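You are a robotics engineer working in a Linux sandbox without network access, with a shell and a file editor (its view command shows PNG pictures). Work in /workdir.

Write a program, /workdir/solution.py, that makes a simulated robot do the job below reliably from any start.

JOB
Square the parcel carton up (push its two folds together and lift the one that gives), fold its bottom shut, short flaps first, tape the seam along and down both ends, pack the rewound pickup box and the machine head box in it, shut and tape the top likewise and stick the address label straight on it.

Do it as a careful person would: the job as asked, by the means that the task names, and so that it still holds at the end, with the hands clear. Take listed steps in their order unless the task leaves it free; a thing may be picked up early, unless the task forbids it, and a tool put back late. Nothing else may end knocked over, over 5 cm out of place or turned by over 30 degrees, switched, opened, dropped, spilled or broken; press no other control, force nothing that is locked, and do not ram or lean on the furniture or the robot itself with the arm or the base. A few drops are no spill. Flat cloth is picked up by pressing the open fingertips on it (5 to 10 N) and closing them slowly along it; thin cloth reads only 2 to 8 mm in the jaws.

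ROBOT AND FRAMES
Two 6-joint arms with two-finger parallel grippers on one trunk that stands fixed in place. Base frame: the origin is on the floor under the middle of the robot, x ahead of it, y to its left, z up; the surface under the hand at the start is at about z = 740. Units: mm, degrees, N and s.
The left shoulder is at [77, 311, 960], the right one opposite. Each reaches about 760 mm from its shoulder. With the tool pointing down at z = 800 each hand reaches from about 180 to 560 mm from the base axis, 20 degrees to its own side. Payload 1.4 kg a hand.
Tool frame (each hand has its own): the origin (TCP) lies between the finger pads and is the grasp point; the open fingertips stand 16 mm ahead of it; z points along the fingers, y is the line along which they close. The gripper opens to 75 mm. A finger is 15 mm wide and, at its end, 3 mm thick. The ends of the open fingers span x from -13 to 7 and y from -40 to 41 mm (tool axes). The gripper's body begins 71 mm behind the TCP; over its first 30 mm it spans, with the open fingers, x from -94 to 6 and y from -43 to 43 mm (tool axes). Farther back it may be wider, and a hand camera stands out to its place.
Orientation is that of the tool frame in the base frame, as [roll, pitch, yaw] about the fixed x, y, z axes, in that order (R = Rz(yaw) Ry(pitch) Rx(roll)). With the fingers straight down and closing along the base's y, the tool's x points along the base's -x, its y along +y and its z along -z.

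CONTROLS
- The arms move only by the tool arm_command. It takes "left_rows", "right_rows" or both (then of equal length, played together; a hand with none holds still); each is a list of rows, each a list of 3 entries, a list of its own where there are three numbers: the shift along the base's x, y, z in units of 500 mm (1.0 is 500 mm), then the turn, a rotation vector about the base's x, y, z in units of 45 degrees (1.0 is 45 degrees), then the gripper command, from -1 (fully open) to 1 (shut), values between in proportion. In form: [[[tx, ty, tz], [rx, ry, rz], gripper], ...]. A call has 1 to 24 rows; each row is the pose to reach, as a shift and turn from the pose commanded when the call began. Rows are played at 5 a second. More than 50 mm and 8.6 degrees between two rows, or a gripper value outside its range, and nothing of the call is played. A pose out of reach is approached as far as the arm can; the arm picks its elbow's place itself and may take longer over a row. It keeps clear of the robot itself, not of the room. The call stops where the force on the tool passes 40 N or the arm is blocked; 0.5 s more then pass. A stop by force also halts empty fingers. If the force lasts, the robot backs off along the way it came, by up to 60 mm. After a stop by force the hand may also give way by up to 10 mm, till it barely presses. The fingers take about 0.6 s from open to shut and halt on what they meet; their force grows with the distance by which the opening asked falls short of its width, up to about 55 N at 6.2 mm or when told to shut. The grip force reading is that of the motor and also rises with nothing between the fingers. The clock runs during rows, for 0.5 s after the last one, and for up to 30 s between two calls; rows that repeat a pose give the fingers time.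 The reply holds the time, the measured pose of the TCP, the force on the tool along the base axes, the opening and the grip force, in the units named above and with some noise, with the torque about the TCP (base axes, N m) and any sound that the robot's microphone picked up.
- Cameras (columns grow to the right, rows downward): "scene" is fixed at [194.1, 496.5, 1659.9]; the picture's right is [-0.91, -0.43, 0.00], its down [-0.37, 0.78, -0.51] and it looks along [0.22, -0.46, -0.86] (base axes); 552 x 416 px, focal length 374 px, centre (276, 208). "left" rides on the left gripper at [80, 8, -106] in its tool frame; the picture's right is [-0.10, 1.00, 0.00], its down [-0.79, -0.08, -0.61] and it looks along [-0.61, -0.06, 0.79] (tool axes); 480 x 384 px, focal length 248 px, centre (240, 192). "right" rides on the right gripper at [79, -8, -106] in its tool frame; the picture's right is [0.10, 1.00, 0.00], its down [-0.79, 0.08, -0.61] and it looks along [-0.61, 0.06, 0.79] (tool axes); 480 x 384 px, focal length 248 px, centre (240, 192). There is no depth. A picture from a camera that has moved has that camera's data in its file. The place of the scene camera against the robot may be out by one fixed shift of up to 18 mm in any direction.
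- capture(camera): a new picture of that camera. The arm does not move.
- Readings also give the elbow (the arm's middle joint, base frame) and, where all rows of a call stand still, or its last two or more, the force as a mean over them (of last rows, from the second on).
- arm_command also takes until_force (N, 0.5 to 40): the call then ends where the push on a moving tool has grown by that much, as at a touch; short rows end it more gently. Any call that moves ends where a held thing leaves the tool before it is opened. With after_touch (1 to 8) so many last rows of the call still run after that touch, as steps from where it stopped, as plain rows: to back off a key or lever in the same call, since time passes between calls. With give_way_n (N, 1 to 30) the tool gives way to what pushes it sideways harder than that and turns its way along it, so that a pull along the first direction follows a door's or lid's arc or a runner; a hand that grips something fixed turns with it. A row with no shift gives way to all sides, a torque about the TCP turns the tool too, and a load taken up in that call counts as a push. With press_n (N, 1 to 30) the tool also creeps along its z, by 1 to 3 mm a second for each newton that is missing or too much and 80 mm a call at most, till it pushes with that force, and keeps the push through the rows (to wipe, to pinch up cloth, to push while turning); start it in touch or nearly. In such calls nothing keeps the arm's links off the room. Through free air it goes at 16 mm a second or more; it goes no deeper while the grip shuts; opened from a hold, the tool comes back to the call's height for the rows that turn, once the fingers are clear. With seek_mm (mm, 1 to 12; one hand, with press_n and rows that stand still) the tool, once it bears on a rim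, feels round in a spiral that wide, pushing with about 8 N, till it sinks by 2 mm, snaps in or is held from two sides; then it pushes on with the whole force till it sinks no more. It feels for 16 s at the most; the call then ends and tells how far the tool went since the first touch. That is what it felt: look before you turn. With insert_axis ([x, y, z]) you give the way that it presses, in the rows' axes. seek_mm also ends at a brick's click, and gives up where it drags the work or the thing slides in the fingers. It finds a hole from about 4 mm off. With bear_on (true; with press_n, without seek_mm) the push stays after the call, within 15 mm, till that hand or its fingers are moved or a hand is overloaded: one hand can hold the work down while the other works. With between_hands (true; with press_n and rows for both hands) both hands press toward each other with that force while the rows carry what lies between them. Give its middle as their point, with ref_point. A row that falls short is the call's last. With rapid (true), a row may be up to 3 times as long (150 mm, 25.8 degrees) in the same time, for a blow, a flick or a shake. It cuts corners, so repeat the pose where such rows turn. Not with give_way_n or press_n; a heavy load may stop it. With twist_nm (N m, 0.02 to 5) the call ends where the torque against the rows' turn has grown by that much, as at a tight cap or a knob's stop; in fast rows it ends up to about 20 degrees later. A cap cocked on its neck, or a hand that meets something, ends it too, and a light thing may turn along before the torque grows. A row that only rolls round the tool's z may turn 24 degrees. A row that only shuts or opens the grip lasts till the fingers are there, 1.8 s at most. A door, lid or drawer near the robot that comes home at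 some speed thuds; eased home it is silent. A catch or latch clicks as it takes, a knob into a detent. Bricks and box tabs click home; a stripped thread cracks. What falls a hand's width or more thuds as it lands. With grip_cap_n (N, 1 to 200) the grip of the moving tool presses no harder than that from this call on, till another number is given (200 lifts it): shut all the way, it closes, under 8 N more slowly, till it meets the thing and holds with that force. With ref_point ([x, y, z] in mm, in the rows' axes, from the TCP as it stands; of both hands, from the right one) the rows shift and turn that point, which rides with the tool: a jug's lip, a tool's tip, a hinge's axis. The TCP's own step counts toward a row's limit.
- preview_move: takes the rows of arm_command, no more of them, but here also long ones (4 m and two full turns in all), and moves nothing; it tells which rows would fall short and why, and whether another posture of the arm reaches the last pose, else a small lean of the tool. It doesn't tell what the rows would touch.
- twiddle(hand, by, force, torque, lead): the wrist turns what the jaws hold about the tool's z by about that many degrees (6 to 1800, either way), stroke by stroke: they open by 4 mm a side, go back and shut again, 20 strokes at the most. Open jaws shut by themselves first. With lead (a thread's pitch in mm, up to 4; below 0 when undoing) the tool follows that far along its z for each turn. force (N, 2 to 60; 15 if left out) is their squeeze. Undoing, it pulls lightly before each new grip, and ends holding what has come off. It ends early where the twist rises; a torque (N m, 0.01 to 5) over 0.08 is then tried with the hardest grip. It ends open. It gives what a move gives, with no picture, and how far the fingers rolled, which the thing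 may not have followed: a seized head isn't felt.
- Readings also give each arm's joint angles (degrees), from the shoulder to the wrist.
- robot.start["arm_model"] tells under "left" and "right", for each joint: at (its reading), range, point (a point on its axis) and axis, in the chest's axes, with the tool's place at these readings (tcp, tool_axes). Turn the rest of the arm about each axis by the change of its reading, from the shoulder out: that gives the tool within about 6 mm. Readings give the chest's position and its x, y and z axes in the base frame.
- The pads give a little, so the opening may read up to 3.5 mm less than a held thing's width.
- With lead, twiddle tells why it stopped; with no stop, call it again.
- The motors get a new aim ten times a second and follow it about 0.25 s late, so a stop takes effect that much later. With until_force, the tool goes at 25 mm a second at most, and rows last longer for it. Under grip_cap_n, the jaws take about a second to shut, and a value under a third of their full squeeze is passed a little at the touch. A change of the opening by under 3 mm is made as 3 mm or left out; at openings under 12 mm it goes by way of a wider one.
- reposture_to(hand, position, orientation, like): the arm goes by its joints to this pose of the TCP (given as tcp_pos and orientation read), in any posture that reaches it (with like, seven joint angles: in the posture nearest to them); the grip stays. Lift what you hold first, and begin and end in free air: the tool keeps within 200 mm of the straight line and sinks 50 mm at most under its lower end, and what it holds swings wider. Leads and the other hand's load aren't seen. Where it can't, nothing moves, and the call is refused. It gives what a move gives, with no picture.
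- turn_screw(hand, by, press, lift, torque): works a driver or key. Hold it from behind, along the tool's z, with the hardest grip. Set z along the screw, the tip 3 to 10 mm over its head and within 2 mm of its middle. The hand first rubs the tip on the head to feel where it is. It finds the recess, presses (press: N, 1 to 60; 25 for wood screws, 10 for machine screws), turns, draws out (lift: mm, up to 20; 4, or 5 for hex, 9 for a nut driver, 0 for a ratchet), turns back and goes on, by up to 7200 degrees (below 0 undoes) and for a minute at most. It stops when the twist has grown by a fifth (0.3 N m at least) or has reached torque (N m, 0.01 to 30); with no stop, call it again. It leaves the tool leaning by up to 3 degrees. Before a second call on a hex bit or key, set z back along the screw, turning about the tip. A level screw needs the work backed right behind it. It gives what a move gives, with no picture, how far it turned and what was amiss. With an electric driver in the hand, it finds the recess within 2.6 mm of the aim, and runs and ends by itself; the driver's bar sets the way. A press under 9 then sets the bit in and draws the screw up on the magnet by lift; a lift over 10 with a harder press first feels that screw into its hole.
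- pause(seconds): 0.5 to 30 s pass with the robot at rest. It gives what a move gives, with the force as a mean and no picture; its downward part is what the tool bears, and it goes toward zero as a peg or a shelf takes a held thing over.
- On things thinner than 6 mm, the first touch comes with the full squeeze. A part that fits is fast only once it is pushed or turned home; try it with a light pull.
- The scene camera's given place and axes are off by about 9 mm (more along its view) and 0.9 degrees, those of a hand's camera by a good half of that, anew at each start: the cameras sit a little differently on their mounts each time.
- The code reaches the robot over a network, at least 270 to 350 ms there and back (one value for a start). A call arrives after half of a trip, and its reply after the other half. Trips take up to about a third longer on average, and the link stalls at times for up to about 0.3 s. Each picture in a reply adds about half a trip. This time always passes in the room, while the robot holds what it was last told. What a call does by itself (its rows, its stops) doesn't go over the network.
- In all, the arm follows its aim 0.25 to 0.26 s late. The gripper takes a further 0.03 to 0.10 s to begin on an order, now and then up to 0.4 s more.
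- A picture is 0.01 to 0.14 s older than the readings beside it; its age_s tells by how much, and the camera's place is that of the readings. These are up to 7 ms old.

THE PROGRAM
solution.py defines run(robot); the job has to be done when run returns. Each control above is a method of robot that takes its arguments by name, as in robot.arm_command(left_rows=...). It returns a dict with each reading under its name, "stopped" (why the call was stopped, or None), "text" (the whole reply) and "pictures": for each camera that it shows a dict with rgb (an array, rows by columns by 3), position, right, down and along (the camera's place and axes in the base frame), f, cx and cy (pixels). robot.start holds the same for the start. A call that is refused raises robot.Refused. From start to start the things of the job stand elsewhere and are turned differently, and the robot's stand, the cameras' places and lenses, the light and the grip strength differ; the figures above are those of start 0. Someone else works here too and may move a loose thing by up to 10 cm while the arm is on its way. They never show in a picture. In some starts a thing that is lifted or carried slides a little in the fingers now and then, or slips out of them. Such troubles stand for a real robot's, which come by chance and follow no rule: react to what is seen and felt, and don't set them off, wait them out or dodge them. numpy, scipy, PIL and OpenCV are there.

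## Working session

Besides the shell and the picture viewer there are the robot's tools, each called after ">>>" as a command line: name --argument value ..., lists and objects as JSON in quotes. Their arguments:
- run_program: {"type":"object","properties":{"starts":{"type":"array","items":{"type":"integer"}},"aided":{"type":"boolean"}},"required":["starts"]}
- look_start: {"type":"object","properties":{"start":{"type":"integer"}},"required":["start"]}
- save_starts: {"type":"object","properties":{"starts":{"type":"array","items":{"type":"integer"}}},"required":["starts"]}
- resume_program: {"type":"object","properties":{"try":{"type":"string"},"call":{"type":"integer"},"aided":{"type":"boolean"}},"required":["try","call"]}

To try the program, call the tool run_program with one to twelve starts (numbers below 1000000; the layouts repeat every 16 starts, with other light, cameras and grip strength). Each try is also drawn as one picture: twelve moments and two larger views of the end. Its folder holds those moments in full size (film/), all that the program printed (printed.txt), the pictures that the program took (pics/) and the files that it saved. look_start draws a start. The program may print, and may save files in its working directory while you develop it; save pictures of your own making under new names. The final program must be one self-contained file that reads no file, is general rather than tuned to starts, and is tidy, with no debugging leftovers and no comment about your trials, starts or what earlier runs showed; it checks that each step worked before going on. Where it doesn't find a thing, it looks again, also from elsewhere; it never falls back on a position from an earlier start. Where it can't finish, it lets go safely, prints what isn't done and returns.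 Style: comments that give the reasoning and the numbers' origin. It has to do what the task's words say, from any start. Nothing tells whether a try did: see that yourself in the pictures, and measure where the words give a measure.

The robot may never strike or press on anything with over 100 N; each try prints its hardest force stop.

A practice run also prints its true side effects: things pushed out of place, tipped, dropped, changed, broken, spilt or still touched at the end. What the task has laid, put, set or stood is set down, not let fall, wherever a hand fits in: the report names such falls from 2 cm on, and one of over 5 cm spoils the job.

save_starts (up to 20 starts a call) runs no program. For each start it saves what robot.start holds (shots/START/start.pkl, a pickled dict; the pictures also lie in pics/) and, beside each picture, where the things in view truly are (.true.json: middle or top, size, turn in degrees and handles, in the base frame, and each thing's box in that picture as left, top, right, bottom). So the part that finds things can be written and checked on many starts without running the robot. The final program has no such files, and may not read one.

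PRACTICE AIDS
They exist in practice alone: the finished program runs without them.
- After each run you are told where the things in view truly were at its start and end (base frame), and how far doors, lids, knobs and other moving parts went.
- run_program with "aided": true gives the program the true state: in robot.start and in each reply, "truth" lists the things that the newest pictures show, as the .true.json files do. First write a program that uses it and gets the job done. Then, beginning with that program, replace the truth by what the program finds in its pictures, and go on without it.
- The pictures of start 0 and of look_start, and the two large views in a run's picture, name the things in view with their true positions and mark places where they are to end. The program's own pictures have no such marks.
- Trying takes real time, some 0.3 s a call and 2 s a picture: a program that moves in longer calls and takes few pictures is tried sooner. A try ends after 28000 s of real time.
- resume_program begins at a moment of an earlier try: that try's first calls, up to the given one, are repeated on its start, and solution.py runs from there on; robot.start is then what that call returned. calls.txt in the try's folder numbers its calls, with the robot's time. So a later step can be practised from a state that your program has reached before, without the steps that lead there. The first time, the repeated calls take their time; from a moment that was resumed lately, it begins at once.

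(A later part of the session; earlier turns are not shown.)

```bash
cd /workdir; cat core.py
```

```text
import functools
import itertools
import re
from collections import namedtuple

import cv2
import numpy as np
from scipy.optimize import least_squares
from scipy.sparse.csgraph import dijkstra
from scipy.spatial.transform import Rotation


# ---------------------------------------------------------------- geometry

def V(*a):
    return np.array(a, float)


X, Y, Z = np.eye(3)
HANDS = ('left', 'right')
OTHER = {'left': 'right', 'right': 'left'}
TABLE = 740.0


def unit(v):
    return np.asarray(v, float) / np.linalg.norm(v)


def sin(deg):
    return np.sin(np.radians(deg))


def cos(deg):
    return np.cos(np.radians(deg))


def exp(turn):
    """Rotation matrix of a rotation vector in degrees."""
    return cv2.Rodrigues(np.radians(turn))[0]


def log(R):
    return np.degrees(Rotation.from_matrix(R).as_rotvec())


def Rz(deg):
    return exp(Z * deg)


def heading(deg):
    return V(cos(deg), sin(deg), 0)


def azimuth(v):
    return np.degrees(np.arctan2(v[1], v[0]))


def wrap(deg, period=360):
    return (deg + period / 2) % period - period / 2


def cross(a, b):
    return V(a[1] * b[2] - a[2] * b[1], a[2] * b[0] - a[0] * b[2], a[0] * b[1] - a[1] * b[0])


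def frame(z, x):
    """Axes with this z, and x as near to the given one as can be."""
    z = unit(z)
    x = unit(x - z * (x @ z))
    return np.array([x, cross(z, x), z]).T


def blend(A, B, t):
    return exp(log(B @ A.T) * t) @ A


DOWN = frame(-Z, -X)


def tool(az, tilt, roll=0):
    """Fingers leaning by tilt from straight down toward az; at roll 0 the camera trails."""
    return Rz(az) @ exp(-Y * tilt) @ DOWN @ Rz(roll)


Box = namedtuple('Box', 'c R size')


def box_distance(P, box):
    d = np.abs((P - box.c) @ box.R) - np.asarray(box.size) / 2
    return np.linalg.norm(np.maximum(d, 0), axis=-1) + np.minimum(d.max(-1), 0)


# ---------------------------------------------------------------- the arms

# Link lengths and joint ranges as robot.start["arm_model"] gives them.
BASE = {'left': V(60, 300, 960), 'right': V(60, -300, 960)}
UPPER, FORE, WRIST, CRANK = 264.0, 252.2, 74.0, 13.76
HAND = V(44, 0, 166.3)
Q_MIN, Q_MAX = V(-140, -88, 2, -88, -88, -118), V(140, 118, 175, 88, 88, 118)
# Each joint is a spring (N m/rad): torque reading over deflection.
STIFFNESS = V(80, 80, 80, 10, 10, 10)
TIP = V(0, 0, 16)


def ik(hand, p, R):
    """Joint angles, least margin to a limit (degrees) and points along the links; takes stacks."""
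    W = p - R @ HAND - BASE[hand]
    a = np.arctan2(W[..., 1], W[..., 0])
    ca, sa = np.cos(a), np.sin(a)

    def in_plane(v):
        return ca * v[..., 0] + sa * v[..., 1], ca * v[..., 1] - sa * v[..., 0], v[..., 2]

    def point(r, z):
        return BASE[hand] + np.stack([(20 + r) * ca, (20 + r) * sa, z], -1)

    zx, zy, zz = in_plane(R[..., 2])
    xx, xy, xz = in_plane(R[..., 0])
    yaw, pitch = np.arcsin(np.clip(zy, -1, 1)), np.arctan2(-zz, zx)
    cp, sp = np.cos(pitch), np.sin(pitch)
    roll = np.arctan2(np.cos(yaw) * xy - np.sin(yaw) * (xx * cp - xz * sp), -xx * sp - xz * cp)
    r, z = np.hypot(W[..., 0], W[..., 1]) - 20 - WRIST * cp, W[..., 2] + WRIST * sp
    d = np.hypot(r, z)
    bend = np.arccos(np.clip((d * d - UPPER ** 2 - FORE ** 2) / (2 * UPPER * FORE), -1, 1))
    j2 = np.arctan2(r, z) - np.arctan2(FORE * np.sin(bend), UPPER + FORE * np.cos(bend))
    j3 = bend + np.radians(CRANK)
    q = np.degrees(np.stack([a, j2, j3, pitch + np.pi / 2 - j2 - j3, yaw, roll], -1))
    margin = np.minimum(np.minimum(q - Q_MIN, Q_MAX - q).min(-1), (UPPER + FORE - d) / 2)
    elbow, wrist, last = point(UPPER * np.sin(j2), UPPER * np.cos(j2)), point(r, z), W + BASE[hand]
    motor = last + 55 * np.stack([sp * ca, sp * sa, cp], -1)
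    links = np.stack([elbow, .67 * elbow + .33 * wrist, .33 * elbow + .67 * wrist, wrist, last, motor], -2)
    return q, margin, links


def fk(hand, q):
    """TCP and axes at these joint angles; takes stacks."""
    a, j2, j3, j4, yaw, roll = np.moveaxis(q, -1, 0)[..., None]
    fore, pitch = j2 + j3 - CRANK, j2 + j3 + j4 - 90
    out, side = cos(a) * X + sin(a) * Y, cos(a) * Y - sin(a) * X
    ahead, below = cos(pitch) * out - sin(pitch) * Z, -sin(pitch) * out - cos(pitch) * Z
    last = (BASE[hand] + out * (20 + UPPER * sin(j2) + FORE * sin(fore))
            + Z * (UPPER * cos(j2) + FORE * cos(fore)) + WRIST * ahead)
    z, y = cos(yaw) * ahead + sin(yaw) * side, cos(yaw) * side - sin(yaw) * ahead
    x = cos(roll) * below + sin(roll) * y
    R = np.stack([x, np.cross(z, x), z], -1)
    return last + R @ HAND, R


def jacobian(hand, q):
    """Rows: the TCP's shift (m) and turn (rad) for one radian of each joint."""
    p, R = fk(hand, q)
    A, pitch = Rz(q[0]), q[1] + q[2] + q[3] - 90
    shoulder = BASE[hand] + 20 * A[:, 0]
    elbow = shoulder + A @ V(sin(q[1]), 0, cos(q[1])) * UPPER
    last = p - R @ HAND
    wrist = last - A @ V(cos(pitch), 0, -sin(pitch)) * WRIST
    axes = np.array([Z, A[:, 1], A[:, 1], A[:, 1], A @ V(sin(pitch), 0, cos(pitch)), R[:, 2]])
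    points = np.array([BASE[hand], shoulder, elbow, wrist, last, last])
    return np.vstack([np.cross(axes, p - points).T / 1000, axes.T])


def wrench(force, arm=0 * Z):
    """Force (N) and torque (N m) about the TCP, for a force that acts arm (mm) away from it."""
    return np.concatenate([force, cross(arm, force) / 1000])


@functools.lru_cache(None)
def hand_points(hand, opening):
    """Balls (middles in tool axes, radii) that cover the fin-shaped fingers, body and camera."""
    balls = []
    for side in (-1, 1):
        for z, x0, x1, thick in [(15, -7, 6, 3), (0, -17, 7, 4), (-18, -32, 8, 7), (-38, -50, 10, 14),
                                 (-50, -68, 11, 18), (-60, -92, 12, 21), (-70, -92, 12, 21)]:
            for x in np.linspace(x0, x1, 2 + int((x1 - x0) / 30)):
                balls += [(x, side * opening / 2, z, 0), (x, side * (opening / 2 + thick), z, 0)]
    balls += [(x, y, z, 0) for x in (-90, -44, 6) for y in (-43, 0, 43) for z in (-71, -85)]
    balls += [(-44, 0, -105, 30), (-44, 0, -135, 30), (-72, 0, -95, 18), (10, 0, -110, 8),
              (45, 0, -110, 8), (82, 8 if hand == 'left' else -8, -108, 18)]
    balls = np.array(balls, float)
    return balls[:, :3], balls[:, 3]


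def arm_balls(hand, p, R, opening):
    """Balls that cover hand and arm at these poses, their radii, and the joint margin."""
    _, margin, links = ik(hand, p, R)
    P, radii = hand_points(hand, opening)
    P = p[..., None, :] + P @ np.swapaxes(R, -1, -2)
    return np.concatenate([P, links], -2), np.r_[radii, 45, 38, 38, 42, 35, 36], margin


# The robot's own platform and mast, measured in the scene camera's pictures.
BODY = [Box(V(40, 0, 873), np.eye(3), (250, 850, 50)), Box(V(-40, 0, 1300), np.eye(3), (70, 70, 850)),
        *[Box(base - Z * 25, np.eye(3), (130, 130, 110)) for base in BASE.values()]]


def clearance(P, radii, boxes, floor=TABLE):
    """Least distance of each set of balls from the table and the boxes."""
    d = (P[..., 2] - radii).min(-1) - floor
    for box in boxes:
        d = np.minimum(d, (box_distance(P, box) - radii).min(-1))
    return d


def arm_boxes(hand, p, R, opening):
    """The arm as an obstacle for the other one."""
    links = ik(hand, p, R)[2]
    boxes = [Box(p + R @ V(*c), R, size) for c, size in
             [((-5, 0, -4), (26, opening + 12, 40)), ((-21, 0, -34), (62, opening + 28, 22)),
              ((-41, 0, -58), (104, opening + 42, 28)), ((-44, 0, -85), (100, 86, 30)),
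              ((-44, 0, -135), (64, 64, 70)), ((50, 0, -108), (100, 44, 36))]]
    for a, b in (BASE[hand], links[0]), (links[0], links[3]), (links[3], links[4]), (links[4], links[5]):
        boxes.append(Box((a + b) / 2, frame(b - a, V(.3, .5, .8)), (76, 76, np.linalg.norm(b - a) + 60)))
    return boxes


def find_route(hand, start, goal, opening, boxes, held=None):
    """Joint angles along a free way between two postures, or None. A roadmap is searched, and
    only the legs of the shortest way are checked. Near its ends the way may be as tight as they are."""
    def room(q):
        p, R = fk(hand, q)
        P, radii, margin = arm_balls(hand, p, R, opening)
        if held is not None:
            P = np.concatenate([P, p[:, None] + held[0] @ np.swapaxes(R, 1, 2)], 1)
            radii = np.r_[radii, held[1]]
        return np.where(margin > min(3, tightest), clearance(P, radii, boxes), -99), p

    def leg(a, b):
        return a + (b - a) * np.linspace(0, 1, 2 + int(np.abs(b - a) @ lever / 22))[:, None]

    def free(q):
        d, p = room(q)
        near = [e - 2 + .25 * np.linalg.norm(p - at, axis=1) for e, at in zip(ends, places)]
        return d >= np.minimum(wanted, np.minimum(*near))

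    lever = V(8, 8, 7, 4, 3, 2)  # about the mm that the hand moves for a degree of each joint
    tightest = min(ik(hand, *fk(hand, q))[1] for q in (start, goal)) - 1
    ends, places = room(np.array([start, goal]))
    random = np.random.default_rng(0)
    for count, wanted in (0, 25), (100, 25), (100, 12), (400, 12), (400, 5):
        nodes = [start, goal]
        for q in start, goal:
            p, R = fk(hand, q)
            for back, up in itertools.product((0, 40, 90), (0, 40, 90, 160)):
                nodes.append(ik(hand, p - R[:, 2] * back + Z * up, R)[0])
        for share in np.linspace(0, 1, 5 if count else 0):
            q = start + (goal - start) * share
            p, R = fk(hand, q)
            for nearer, up in itertools.product((0, 50, 110, 180), (0, 30, 70, 130, 200)):
                nodes.append(ik(hand, p - heading(q[0]) * nearer + Z * up, R)[0])
        t = random.random((count, 1))
        around = start + (goal - start) * t + random.normal(size=(count, 6)) * V(18, 18, 22, 22, 20, 25)
        nodes = np.vstack([nodes, around + V(0, -12, -5, 0, 0, 0)])
        keep = free(nodes) & (nodes > Q_MIN).all(1) & (nodes < Q_MAX).all(1)
        keep[:2] = True
        nodes = nodes[keep]
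        cost = np.linalg.norm((nodes[:, None] - nodes) * lever, axis=2) + 40
        checked = set()
        for _ in range(40 + count // 2):
            length, before = dijkstra(cost, indices=0, return_predecessors=True)
            if not np.isfinite(length[1]):
                break
            route = [1]
            while route[0]:
                route.insert(0, before[route[0]])
            for i, j in zip(route, route[1:]):
                if (i, j) not in checked and not free(leg(nodes[i], nodes[j])).all():
                    cost[i, j] = cost[j, i] = 0
                    break
                checked.add((i, j))
            else:
                return np.vstack([leg(nodes[i], nodes[j])[1:] for i, j in zip(route, route[1:])])
    return None


# A wanted state of a hand: TCP, axes, opening (mm) and the wrench that it is to exert.
Way = namedtuple('Way', 'p R opening push', defaults=(None,) * 4)
FREE = np.zeros(6)


def fill(last, way):
    """What a way leaves out stays as it was."""
    return Way(*(a if b is None else b for a, b in zip(last, way)))


class Arms:
    """Plays wanted poses on the robot. The joints are springs, so a push or a carried weight
    is made by commanding each joint beyond its wanted angle by torque / stiffness."""

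    stretch = .06

    def __init__(self, robot):
        self.robot, self.reply, self.sounds = robot, robot.start, []
        self.load = {h: (0.0, 0 * Z) for h in HANDS}
        self.sent = {h: self.pose(h) for h in HANDS}
        self.want = {h: Way(*self.pose(h), 75, FREE) for h in HANDS}

    def call(self, name, **args):
        reply = getattr(self.robot, name)(**args)
        if 'left_tcp_pos' in reply:
            self.reply = reply
        self.sounds += re.findall(r'\w+', ' '.join(re.findall(r'heard:(.*)', reply['text'])))
        return reply

    def heard(self, sound):
        """How often this sound has come since it was last asked for."""
        count = self.sounds.count(sound)
        self.sounds = [other for other in self.sounds if other != sound]
        return count

    def pose(self, hand):
        R = Rotation.from_euler('xyz', self.reply[hand + '_orientation'], degrees=True).as_matrix()
        return np.array(self.reply[hand + '_tcp_pos'], float), R

    def opening(self, hand):
        return self.reply[hand + '_opening']

    def weight(self, hand, R):
        newtons, middle = self.load[hand]
        return wrench(newtons * Z, R @ middle)

    def command(self, hand, way):
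        q = ik(hand, way.p, way.R)[0]
        J = jacobian(hand, q)
        bend = J.T @ (way.push + self.weight(hand, way.R)) / STIFFNESS
        # The robot calls an arm blocked once its command lies some 75 mm from it.
        bend *= self.stretch / max(self.stretch, np.linalg.norm(J[:3] @ bend))
        return fk(hand, np.clip(q + np.degrees(bend), Q_MIN + 1, Q_MAX - 1))

    def line(self, hand, ways, step=35, turn=7, start=None):
        """Rows along straight lines through these ways; what a way leaves out stays as it was."""
        rows, last = [], start or self.want[hand]
        for way in ways:
            way = fill(last, way)
            spin = log(way.R @ last.R.T)
            n = int(np.ceil(max(1, np.linalg.norm(way.p - last.p) / step, np.linalg.norm(spin) / turn,
                                np.linalg.norm(way.push[:3] - last.push[:3]) / 2.5)))
            for t in np.arange(1, n + 1) / n:
                rows.append(Way(last.p + (way.p - last.p) * t, exp(spin * t) @ last.R, way.opening,
                                last.push + (way.push - last.push) * t))
            last = way
        return rows

    def play(self, paths, **options):
        """Plays rows for one hand or both together; returns why it was stopped, or None."""
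        paths = {h: list(itertools.accumulate(rows, fill, initial=self.want[h]))[1:] for h, rows in paths.items()}
        n = max(len(rows) for rows in paths.values())
        steps, last = [], dict(self.sent)
        for i in range(n):
            ways = {h: rows[min(i, len(rows) - 1)] for h, rows in paths.items()}
            poses = {h: self.command(h, way) for h, way in ways.items()}
            parts = int(np.ceil(max(max(1, np.linalg.norm(p - last[h][0]) / 48,
                                        np.linalg.norm(log(R @ last[h][1].T)) / 8.3)
                                    for h, (p, R) in poses.items())))
            for t in np.arange(1, parts + 1) / parts:
                steps.append({h: (last[h][0] + (p - last[h][0]) * t, blend(last[h][1], R, t), ways[h])
                              for h, (p, R) in poses.items()})
            last.update(poses)
        for i in range(0, len(steps), 24):
            chunk = steps[i:i + 24]
            rows = {h + '_rows': self.rows(h, [(*s[h][:2], s[h][2].opening) for s in chunk]) for h in paths}
            reply = self.call('arm_command', **rows, **options)
            for h in paths:
                self.sent[h], self.want[h] = chunk[-1][h][:2], chunk[-1][h][2]
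            if reply['stopped'] or 'as far as the arm can' in reply['text']:
                self.recover(paths)
                return reply['stopped'] or 'out of reach'
        return None

    def rows(self, hand, poses):
        p0, R0 = self.sent[hand]
        return [[((p - p0) / 500).tolist(), (log(R @ R0.T) / 45).tolist(), float(np.clip(1 - opening / 37.5, -1, 1))]
                for p, R, opening in poses]

    def reaches(self, hand, ways, then=()):
        """Asks the robot whether its own guard would let the hand take these ways, and then the other
        hand those. Three rows lead there, and don't count."""
        commands = [self.command(hand, fill(self.want[hand], way)) for way in ways[:12]]
        start, goal = ik(hand, *self.sent[hand])[0], ik(hand, *commands[0])[0]
        poses = {hand: list(zip(*fk(hand, start + (goal - start) * V(.25, .5, .75)[:, None]))) + commands}
        if then:
            other = OTHER[hand]
            poses[other] = [self.sent[other]] * len(poses[hand]) + [self.command(other, way) for way in then]
            poses[hand] += commands[-1:] * len(then)
        try:
            reply = self.call('preview_move', **{h + '_rows': self.rows(h, [(*c, 0) for c in poses[h]]) for h in poses})
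        except self.robot.Refused:
            return True
        return all(int(row) <= 3 for row in re.findall(r"row (\d+): the arm would meet", reply['text']))

    def recover(self, hands):
        """After a stop the commanded pose isn't told, so it is set anew to where the hand is."""
        for h in hands:
            p, R = self.pose(h)
            self.sent[h], self.want[h] = (p, R), Way(p, R, self.want[h].opening, FREE)
            try:
                self.call('reposture_to', hand=h, position=self.reply[h + '_tcp_pos'],
                          orientation=self.reply[h + '_orientation'], like=self.reply[h + '_joint angles'])
            except self.robot.Refused:
                # The motors' torque then shows it roughly.
                q = ik(h, p, R)[0]
                felt = np.r_[self.reply[h + '_contact_force'], self.reply[h + '_torque']]
                self.sent[h] = fk(h, q - np.degrees(jacobian(h, q).T @ felt / STIFFNESS))

    def move(self, hand, *ways, step=35, turn=7, **options):
        return self.play({hand: self.line(hand, ways, step, turn)}, **options)

    def move_both(self, left, right, step=35, turn=7):
        return self.play({'left': self.line('left', left, step, turn),
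                          'right': self.line('right', right, step, turn)})

    def shift(self, hand, by, **options):
        return self.move(hand, Way(self.want[hand].p + by), **options)

    def grip(self, hand, opening, **options):
        way = self.want[hand]._replace(opening=opening)
        return self.play({hand: [way] * 3}, **options)

    def error(self, hand):
        """How far the hand is from where it is wanted: shift (mm) and turn (degrees)."""
        (p, R), want = self.pose(hand), self.want[hand]
        return p - want.p, log(R @ want.R.T)

    def exerted(self, hand, point=TIP):
        """The force (N) that the hand exerts at this point of the tool, from the springs' deflection."""
        p, R = self.pose(hand)
        q = ik(hand, p, R)[0]
        J = jacobian(hand, q)
        torque = STIFFNESS * np.radians(ik(hand, *self.sent[hand])[0] - q) - J.T @ self.weight(hand, R)
        A = J.T @ np.array([wrench(e, R @ point) for e in np.eye(3)]).T
        friction = V(.8, .8, .8, .15, .15, .15)
        return np.linalg.lstsq(A / friction[:, None], torque / friction, rcond=None)[0]
```

```bash
cd /workdir; sed -n 1,430p job.py
```

```text
from core import *


# ---------------------------------------------------------------- the things

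# Carton: half the distances between the walls' middle planes, half the walls' height, a flap.
HALF = V(111.75, 76.75, 50.5)
FLAP, CARD = 76.0, 3.5
SIDES = {'left': X, 'right': -X, 'near': Y, 'far': -Y}
# From the walls' middle down to the table: on the open flaps, and on the shut bottom.
ON_FLAPS, ON_BOTTOM = HALF[2] + FLAP, HALF[2] + CARD


class Carton(namedtuple('Carton', 'c R foot skew')):
    """Middle of the walls and axes: x along the seam to the left, z out of the end being worked on.
    Skew is the sine of the angle by which the walls are out of square."""

    def at(self, x, y, z):
        return self.c + self.R @ V(x + y * self.skew, y, z)

    def top(self, x, y, z=0):
        return self.at(x, y, ON_BOTTOM - 1 + z)

    def flap(self, side, angle):
        """Middle of the hinge and axes: y out of the outer face, z up the flap. 90 degrees is shut."""
        n = SIDES[side]
        hinge = n * HALF + Z * (HALF[2] - 4 * abs(n[0]))  # the short flaps fold under the long ones
        up, out = Z * cos(angle) - n * sin(angle), n * cos(angle) + Z * sin(angle)
        return self.at(*hinge), self.R @ np.array([cross(out, up), out, up]).T

    def flap_box(self, side, angle):
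        hinge, F = self.flap(side, angle)
        return Box(hinge + F[:, 2] * FLAP / 2, F, (144 if SIDES[side][0] else 214, 12, FLAP))

    def walls(self):
        return [Box(self.at(*(n * (HALF + 4) + Z * (HALF[2] - self.foot) / 2)), self.R,
                    V(227, 157, HALF[2] + self.foot) * (1 - abs(n)) + 12 * abs(n)) for n in SIDES.values()]

    def block(self, flaps=FLAP):
        height = self.foot + HALF[2] + flaps
        return Box(self.at(0, 0, height / 2 - self.foot), self.R, (227 + 157 * abs(self.skew), 157, height))

    def pinch(self, side, angle, along, skew, sign, opening=0):
        """A grip on a long flap's faces, 20 mm from its edge."""
        hinge, F = self.flap(side, angle)
        z = self.R[:, 0] * sin(skew) - F[:, 2] * cos(skew)
        return Way(hinge + F[:, 2] * (FLAP - 20) + self.R[:, 0] * along, frame(z, sign * cross(F[:, 1], z)),
                   opening, FREE)


def tipped(edge, az, tilt, foot, skew):
    """The carton on its way from lying (0) to standing (90), about the edge that it rolls over."""
    R = exp(heading(az) * (tilt - 90)) @ Rz(az)
    return Carton(edge - Carton(0, R, foot, skew).at(0, HALF[1] + CARD / 2, -foot), R, foot, skew)


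def tube(flat, angle):
    """What the carton takes up as it lies on its front wall (x to the right), its side walls at this angle."""
    shift, height = 150 * cos(angle), 150 * sin(angle) + 7
    return [Box(flat.p + flat.R @ V(shift / 2, 0, height / 2), flat.R, (227 + abs(shift), 2 * ON_FLAPS, height))]


# The gun's frame lies in its roller: x from the handle to the nose, y toward the roll, z along the axle.
GUN_PARTS = [((-107, 60, 0), (110, 110, 58)), ((-30, 12, 0), (84, 50, 58)), ((-231, 34.5, 0), (128, 22, 32))]
GUN_BALLS = np.array([(-285, 34.5, 0, 20), (-250, 34.5, 0, 20), (-107, 60, 0, 58), (-50, 15, 0, 32), (0, 0, 0, 28)])
GUN_WEIGHT, GUN_MIDDLE, ROLLER = 4.4, V(-115, 50, 0), 11.0
BOX_WEIGHT = 2.0
GOODS = {'rewound pickup box': V(110, 52, 40), 'machine head box': V(125, 50, 35)}
LABEL = V(114, 76, 0)

Pose = namedtuple('Pose', 'p R')


def within(frame_, inner):
    return Pose(frame_.p + frame_.R @ inner.p, frame_.R @ inner.R)


def inverse(pose):
    return Pose(-pose.p @ pose.R, pose.R.T)


def gun_boxes(gun):
    return [Box(gun.p + gun.R @ V(*c), gun.R, size) for c, size in GUN_PARTS]


def handle_grip(lean, along, turn):
    """The hand in the gun's frame, its jaws across the handle."""
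    return Pose(V(along, 34.5, 0), exp(-Y * lean) @ DOWN @ Rz(turn))


CARRYING, TAPING = [handle_grip(lean, -212, 0) for lean in (10, 20, 30)], handle_grip(22, -195, 180)


def box_grip(lean, roll, along, turn, aslant=0):
    """The hand in the frame of a box's top, its jaws across the box."""
    return Pose(heading(turn) * along - Z * 5, exp(X * aslant) @ tool(turn, lean, roll))


# Grips with which the hand, seen from above, is short enough for the carton.
PACKING_GRIPS = [(*grip, turn) for grip in [(16, 180, 0), (30, 0, 15), (38, 0, 22), (45, 0, 28)] for turn in (0, 180)]


def box_of(name, top):
    return Box(top.p - top.R[:, 2] * GOODS[name][2] / 2, top.R, GOODS[name])


def taping(carton, along, up, tilt):
    """The gun with its roller on the seam's line, its handle rising by tilt toward where it goes."""
    t = carton.R[:, 0]
    return Pose(carton.top(along, 0, up), frame(cross(Z, t), -t * cos(tilt) - Z * sin(tilt)))


def at_tip(point, R, force=0 * Z, opening=0, tip=TIP):
    """The way that brings this point of the tool to a place, where it exerts a force."""
    return Way(point - R @ tip, R, opening, wrench(force, R @ tip))


def backed(way, by, opening=None):
    """The same way, drawn back along the fingers."""
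    return Way(way.p - way.R[:, 2] * by, way.R, way.opening if opening is None else opening, FREE)


def raised(way, by, opening=None):
    return Way(way.p + Z * by, way.R, way.opening if opening is None else opening, FREE)


def grown(boxes, by):
    return [Box(b.c, b.R, np.add(b.size, 2 * by)) for b in boxes]


def grid(*axes):
    return list(itertools.product(*axes))


def fold_rise(flat, angle):
    """How far the right fold has swung when the walls stand at this angle; flat, they stand at 2 degrees."""
    return (flat.R[:, 0] * (cos(angle) - 1) + Z * max(sin(angle) - sin(2), 0)) * 150


def fold_way(flat, hand, option, fold, angle, newtons=0, down=0):
    """A fingertip at a fold of the lying carton. The left hand is shut, and leans away from the
    rising wall; the right one has the fold between its fingers."""
    (tilt, skew, _), side = option, 1 if hand == 'left' else -1
    if hand == 'left':
        tilt, opening = np.interp(angle, (45, 90), (tilt, 44)), 0
    else:
        fold, opening = fold + fold_rise(flat, angle), np.interp(angle, (12, 60), (18, 32))
    inward = flat.R[:, 0] * side
    R = tool(azimuth(inward), tilt, -90 * side) @ exp(Y * skew)
    return at_tip(fold, R, inward * newtons - Z * down, opening, V(0, -opening / 2 * np.sign(R[2, 1]), 16))


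def fold_path(flat, hand, angle, *option):
    """The left fingertip is set down 22 mm off its fold, and the right one brings the carton to it."""
    stations = [(-135, angle), (-135, 70), (-135, 100)] if hand == 'left' else [(288, angle), (241, 45), (241, 90), (241, 135)]
    return [fold_way(flat, hand, option, flat.p + flat.R @ V(x, option[2], 5), angle) for x, angle in stations]


def fold_cost(hand, tilt, skew, off):
    return abs(tilt - (24 if hand == 'left' else 32)) / 2 + abs(skew) / 1.5 + abs(off) / 15


def pushed(flat, point, by, tip):
    """Where a push leaves the flat carton. Off its middle the inner fingertip alone bears, and turns it;
    the friction is taken to act 115 mm from the middle."""
    middle, R = flat.p + flat.R[:, 0] * 75, flat.R
    for _ in range(4):
        r, u = R @ tip, by / 4
        v = (115 ** 2 * u + r * (r @ u)) / (115 ** 2 + r @ r)
        middle, R = middle + v, Rz(np.degrees(cross(r, v)[2]) / 115 ** 2) @ R
    return Pose(middle - R[:, 0] * 75, R)


SLIPPED, STIFF = 'a fingertip has slipped over its fold', 'the carton has not opened'


class Trouble(Exception):
    """A step didn't work."""


class Moved(Trouble):
    """A thing isn't where it was."""


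class Job(Arms):
    def __init__(self, robot):
        super().__init__(robot)
        self.things = {}  # name: the boxes that it takes up
        self.carries = {h: None for h in HANDS}  # balls round what a hand holds, in its axes
        self.goods = {}
        self.eye = np.array(robot.start['pictures']['scene']['position']) if 'scene' in robot.start['pictures'] else None

    # ------------------------------------------------------------ planning

    def room(self, *skip):
        return BODY + [box for name, boxes in self.things.items() if name not in skip for box in boxes]

    def arm(self, hand, *ways):
        """The arm at these ways, or where it is; the robot's own guard wants 40 mm between the hands."""
        return [box for way in ways or [self.want[hand]] for box in grown(arm_boxes(hand, *way[:3]), 12)]

    def rate(self, hand, paths, boxes, touched=(), held=None):
        """The least of joint margin and clearance along each path. Only the fingertips may come
        near the touched boxes, which are given for all ways of a path at once or for each one."""
        p, R = (np.array([[way[i] for way in path] for path in paths]) for i in (0, 1))
        score = 1.5 * ik(hand, p, R)[1].min(1)
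        able = score > 0
        for k, way in enumerate(paths[0]):
            P, radii, _ = arm_balls(hand, p[able, k], R[able, k], way.opening)
            palm = np.r_[hand_points(hand, 0)[0][:, 2] < -30, [True] * 6]
            near = touched[k] if touched and isinstance(touched[0], list) else touched
            gap = np.minimum(clearance(P, radii, boxes, -1e3), clearance(P[:, palm], radii[palm], near) + 4)
            if held is not None:
                load = p[able, k, None] + held[0] @ np.swapaxes(R[able, k], 1, 2)
                gap = np.minimum(gap, clearance(load, held[1], boxes, -1e3))
            score[able] = np.minimum(score[able], gap)
        return score

    def plan(self, hand, path, options, boxes, touched=(), cost=None, held=None, then=()):
        """The option whose path has the most room; beyond 22 mm (15 degrees) only its cost counts."""
        score = self.rate(hand, [path(*option) for option in options], boxes, touched, held)
        merit = (np.minimum(score, 22) + .02 * np.minimum(score, 50) + 3 * np.minimum(score - 4, 0)
                 - [cost(*option) if cost else 0 for option in options])
        ranked = np.argsort(-merit)[:8]
        best = next((i for i in ranked if self.reaches(hand, path(*options[i]), then)), ranked[0])
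        self.planned(hand, path, options[best], score[best])
        return options[best]

    def planned(self, hand, path, option, score):
        if score < -6:
            raise Trouble(f'the {hand} hand finds no room for {path.__name__}')

    def go(self, hand, way, *skip):
        """Through free air, round everything that is known."""
        way = fill(self.want[hand], way)
        for _ in range(3):
            last = self.want[hand]
            ends = [ik(hand, w.p, w.R)[0] for w in (last, way)]
            route = find_route(hand, *ends, max(last.opening, way.opening),
                               self.room(*skip) + self.arm(OTHER[hand]), self.carries[hand])
            if route is None:
                break
            route = np.vstack([route[1:-1:2], route[-1:]])
            if not self.play({hand: [Way(p, R, way.opening, FREE) for p, R in zip(*fk(hand, route))]}):
                return
        raise Trouble(f'the {hand} hand finds no free way')

    def play(self, paths, **options):
        stopped = super().play(paths, **options)
        if stopped and stopped != 'out of reach':
            raise Trouble(stopped)
        return stopped

    def against(self, hand, ways, step=8):
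        """Plays ways while the other hand, which holds the carton, takes up their level force."""
        rows, hold = self.line(hand, ways, step, 5), self.want[OTHER[hand]]
        holds = [hold._replace(push=hold.push + wrench(-w.push[:3] * V(1, 1, 0), (w.p - hold.p) * V(1, 1, 0)))
                 for w in rows]
        stopped = self.play({hand: rows, OTHER[hand]: holds})
        self.want[OTHER[hand]] = hold
        return stopped

    def park(self, hand, *points, ways=()):
        """Takes a hand out of the scene camera's sight of these points, and off these ways of the other one."""
        side, now = 1 if hand == 'left' else -1, ik(hand, *self.want[hand][:2])[0]
        rays = np.array([unit(point - self.eye) for point in points])

        def parking(az, out, up, tilt):
            return [Way(BASE[hand] + heading(side * az) * out + Z * up, tool(side * az, tilt), 75)]

        def cost(*option):
            way = parking(*option)[0]
            P, radii, _ = arm_balls(hand, way.p, way.R, 75)
            gap = np.linalg.norm(np.cross(P[:, None] - self.eye, rays), axis=-1).min(1) - radii
            return np.maximum(40 - gap, 0).sum() / 10 + np.abs(ik(hand, way.p, way.R)[0] - now).max() / 15

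        options = [(az, *rest) for az in range(-10, 81, 10) for rest in [(215, 10, 0), (260, 50, 10)]]
        boxes = self.room() + grown(self.arm(OTHER[hand], *ways), 25)
        self.go(hand, parking(*self.plan(hand, parking, options, boxes, cost=cost))[0])

    def show_fingers(self, hand, point):
        """Holds the shut fingertips at a point, their flat side toward the scene camera."""
        ray = unit(point - self.eye)

        def showing(az, tilt, roll):
            return [at_tip(point, tool(az, tilt, roll))]

        options = [o for o in grid(range(-180, 180, 15), (40, 52, 64, 76), range(-135, 136, 15))
                   if abs(tool(*o)[:, 1] @ ray) > .8]
        option = self.plan(hand, showing, options, self.room() + self.arm(OTHER[hand]),
                           cost=lambda *o: o[1] / 12 + 60 * (1 - abs(tool(*o)[:, 1] @ ray)))
        self.go(hand, showing(*option)[0])

    # ------------------------------------------------------------ squaring up

    def best_pushes(self, *skip):
        """The pushes, two at the most, that bring the flat carton to where its folds are easiest to get at."""
        boxes, origin = self.room('carton', 'board', *skip), Pose(0 * Z, np.eye(3))
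        options = grid((16, 24, 32), (-14, 0, 14), (-30, 0))
        paths = {hand: [fold_path(origin, hand, 2, *option) for option in options] for hand in HANDS}
        costs = {hand: np.array([fold_cost(hand, *option) / 2 for option in options]) for hand in HANDS}
        outline = np.array(grid(np.linspace(-113, 263, 9), np.linspace(-ON_FLAPS, ON_FLAPS, 7), (5,)))

        def gap(flat):
            return clearance(flat.p + outline @ flat.R.T, 0, self.room('carton', *skip), 0)

        def ease(flat):
            merits = []
            for hand in HANDS:
                placed = [[Way(*within(flat, way), way.opening) for way in path] for path in paths[hand]]
                merits.append((np.minimum(self.rate(hand, placed, boxes, self.things['board']), 16) - costs[hand]).max())
            # It must stay on the table, and far enough out to be taken by its near flap later.
            cramped = max(self.edge + 110 - (flat.p + flat.R[:, 0] * 75)[0], 0) / 2 + max(410 - flat.p[0], 0) / 5
            return min(merits) + sum(merits) / 5 - cramped - max(min(gap(self.flat), 25) - gap(flat), 0)

        def pushes(flat):
            for way, half, length in (-Y, ON_FLAPS, 130), (Y, ON_FLAPS, 130), (X, 188, 60):
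                for off in -length, 0, length:
                    edge = -way * half + np.cross(Z, way) * off
                    point, tip = flat.p + flat.R @ (X * 75 + edge), (edge - np.cross(Z, way) * np.sign(off) * 37) * (off != 0)
                    if self.push_plan(point, flat.R @ way * 70, rated=True) > 5:
                        yield from ((point, flat.R @ way * by, tip) for by in (40, 75, 110))

        def tried(before, flat):
            after = [(before + [push], pushed(flat, *push)) for push in pushes(flat)]
            return [(ease(flat) - sum(2.5 + np.linalg.norm(push[1]) / 60 for push in plan), plan, flat) for plan, flat in after]

        plans = [(ease(self.flat), [], self.flat)]
        if plans[0][0] < 15:
            firsts = sorted(tried([], self.flat), key=lambda plan: -plan[0])
            plans += firsts + [plan for _, *first in firsts[:5] for plan in tried(*first)]
        return max(plans, key=lambda plan: plan[0])

    def push_plan(self, edge, by, rated=False):
        """Ways that set both open fingertips behind an edge and push it along."""
        out, low = -unit(by), edge[2] < TABLE + 10

        def pushing(tilt, roll):
            return [at_tip(edge + out * gap + Z * up, tool(azimuth(out), tilt, roll), -Z * newtons * low, 75)
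                    for gap, up, newtons in [(28, 40, 0), (28, 4, 0), (26, 0, 2), (by @ out, 0, 1), (20 + by @ out, 40, 0)]]

        # The fin must not be what meets the edge.
        options = grid(range(0, 41, 8), (0,)) + grid(range(0 if low else -32, 41, 8)[:6 if low else 1], (180,))
        around = self.room('carton', 'board'), self.things['board']
        if rated:
            return self.rate('right', [pushing(*option)[1:4:2] for option in options], *around).max()
        return pushing(*self.plan('right', pushing, options, *around, lambda tilt, roll: abs(tilt - 8) / 8))

    def push(self, edge, by):
        ways = self.push_plan(edge, by)
        self.go('right', ways[0])
        self.confirm('carton')
        self.move('right', *ways, step=12)

    def square_up(self):
        # The right fingertip has to meet the flat carton's upper layer, which is 3.5 mm thick.
        above = 10
        for _ in range(7):
            for _ in range(3 * (self.angle < 12)):
                plan = self.best_pushes()[1]
                if not plan:
                    break
                self.push(*plan[0][:2])
                self.flat = pushed(self.flat, *plan[0])
                self.find_flat()
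            try:
                self.push_open(above)
            except Trouble as trouble:
                self.note(f'closing trouble {trouble}')
                above += {SLIPPED: -1.2, STIFF: 1.4}.get(str(trouble), 0)
                for hand in HANDS:
                    self.move(hand, Way(self.pose(hand)[0], push=FREE))
                    self.move(hand, backed(raised(self.want[hand], 25), 25), step=15)
            self.stretch = .06
            self.find_flat()
            if self.angle > 78:
                self.carton = tipped(self.flat.p + self.flat.R[:, 1] * ON_FLAPS, azimuth(-self.flat.R[:, 0]), 0,
                                     ON_FLAPS, cos(self.angle))
                return
        raise Trouble('the carton is not squared up')

    def push_open(self, above):
        """Pushes the folds together and lifts the right one, which gives."""
        right, first = self.flat.R[:, 0], self.angle
        inward, option, fold = {'left': right, 'right': -right}, {}, {}
        for hand in HANDS:
            def pushing(*option):
                return fold_path(self.flat, hand, first, *option)

            option[hand] = self.plan(hand, pushing, grid(range(12, 41, 4), range(-18, 19, 6), (-30, -15, 0, 15)),
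                                     self.room('carton', 'board'), self.things['board'], functools.partial(fold_cost, hand))
            way = pushing(*option[hand])[0]
            fold[hand] = way.p - fold_way(self.flat, hand, option[hand], 0 * Z, first).p
            self.go(hand, raised(way, 45))
        self.confirm('carton')

        def both(*stages, step=8):
            """Stages: the walls' angle, the push, and how hard the right hand bears down."""
            self.move_both(*[[fold_way(self.flat, h, option[h], fold[h], angle, newtons, down if h == 'right' else 4)
                              for angle, newtons, down in stages] for h in HANDS], step=step)

        def tips():
            ends = {h: self.pose(h)[0] + self.pose(h)[1] @ V(0, -self.want[h].opening / 2 * np.sign(self.want[h].R[2, 1]), 16)
                    for h in HANDS}
            return {'left': ends['left'], 'right': ends['right'] - fold_rise(self.flat, first)}

        def width():
            return np.linalg.norm(tips()['right'] - tips()['left'])

        def level():
            fold['right'][2] += .7 * (height - tips()['right'][2])

        # The left fingertip stands on the table, against the lower layer. The right one has to meet the
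        # upper layer, 9 to 12 mm up: only so has the push a lever, of 5 mm, on the creases.
        flat = first < 12
        both((first, 0, 0))
        for h in HANDS:
            fold[h][2] = TABLE - 2
        both((first, 0, 4 * flat))
        self.note(f'closing {tips()["left"][2]:.0f} {tips()["right"][2]:.0f}')
        fold = tips()
        height = fold['right'][2] = fold['right'][2] + flat * (above - 3 * sin(option['right'][0]))
        both((first, 0, 0), (first, 0, 0))
        # A push made before both tips touch would swing the right one up over the card.
        for step in 14, 12, 10, 8, 8, 8, 8, 8, 8:
            before = width()
            level()
            fold['right'] += inward['right'] * step
            both((first, 0, 0), step=4)
            if before - width() < step / 2 and width() < 395:
```

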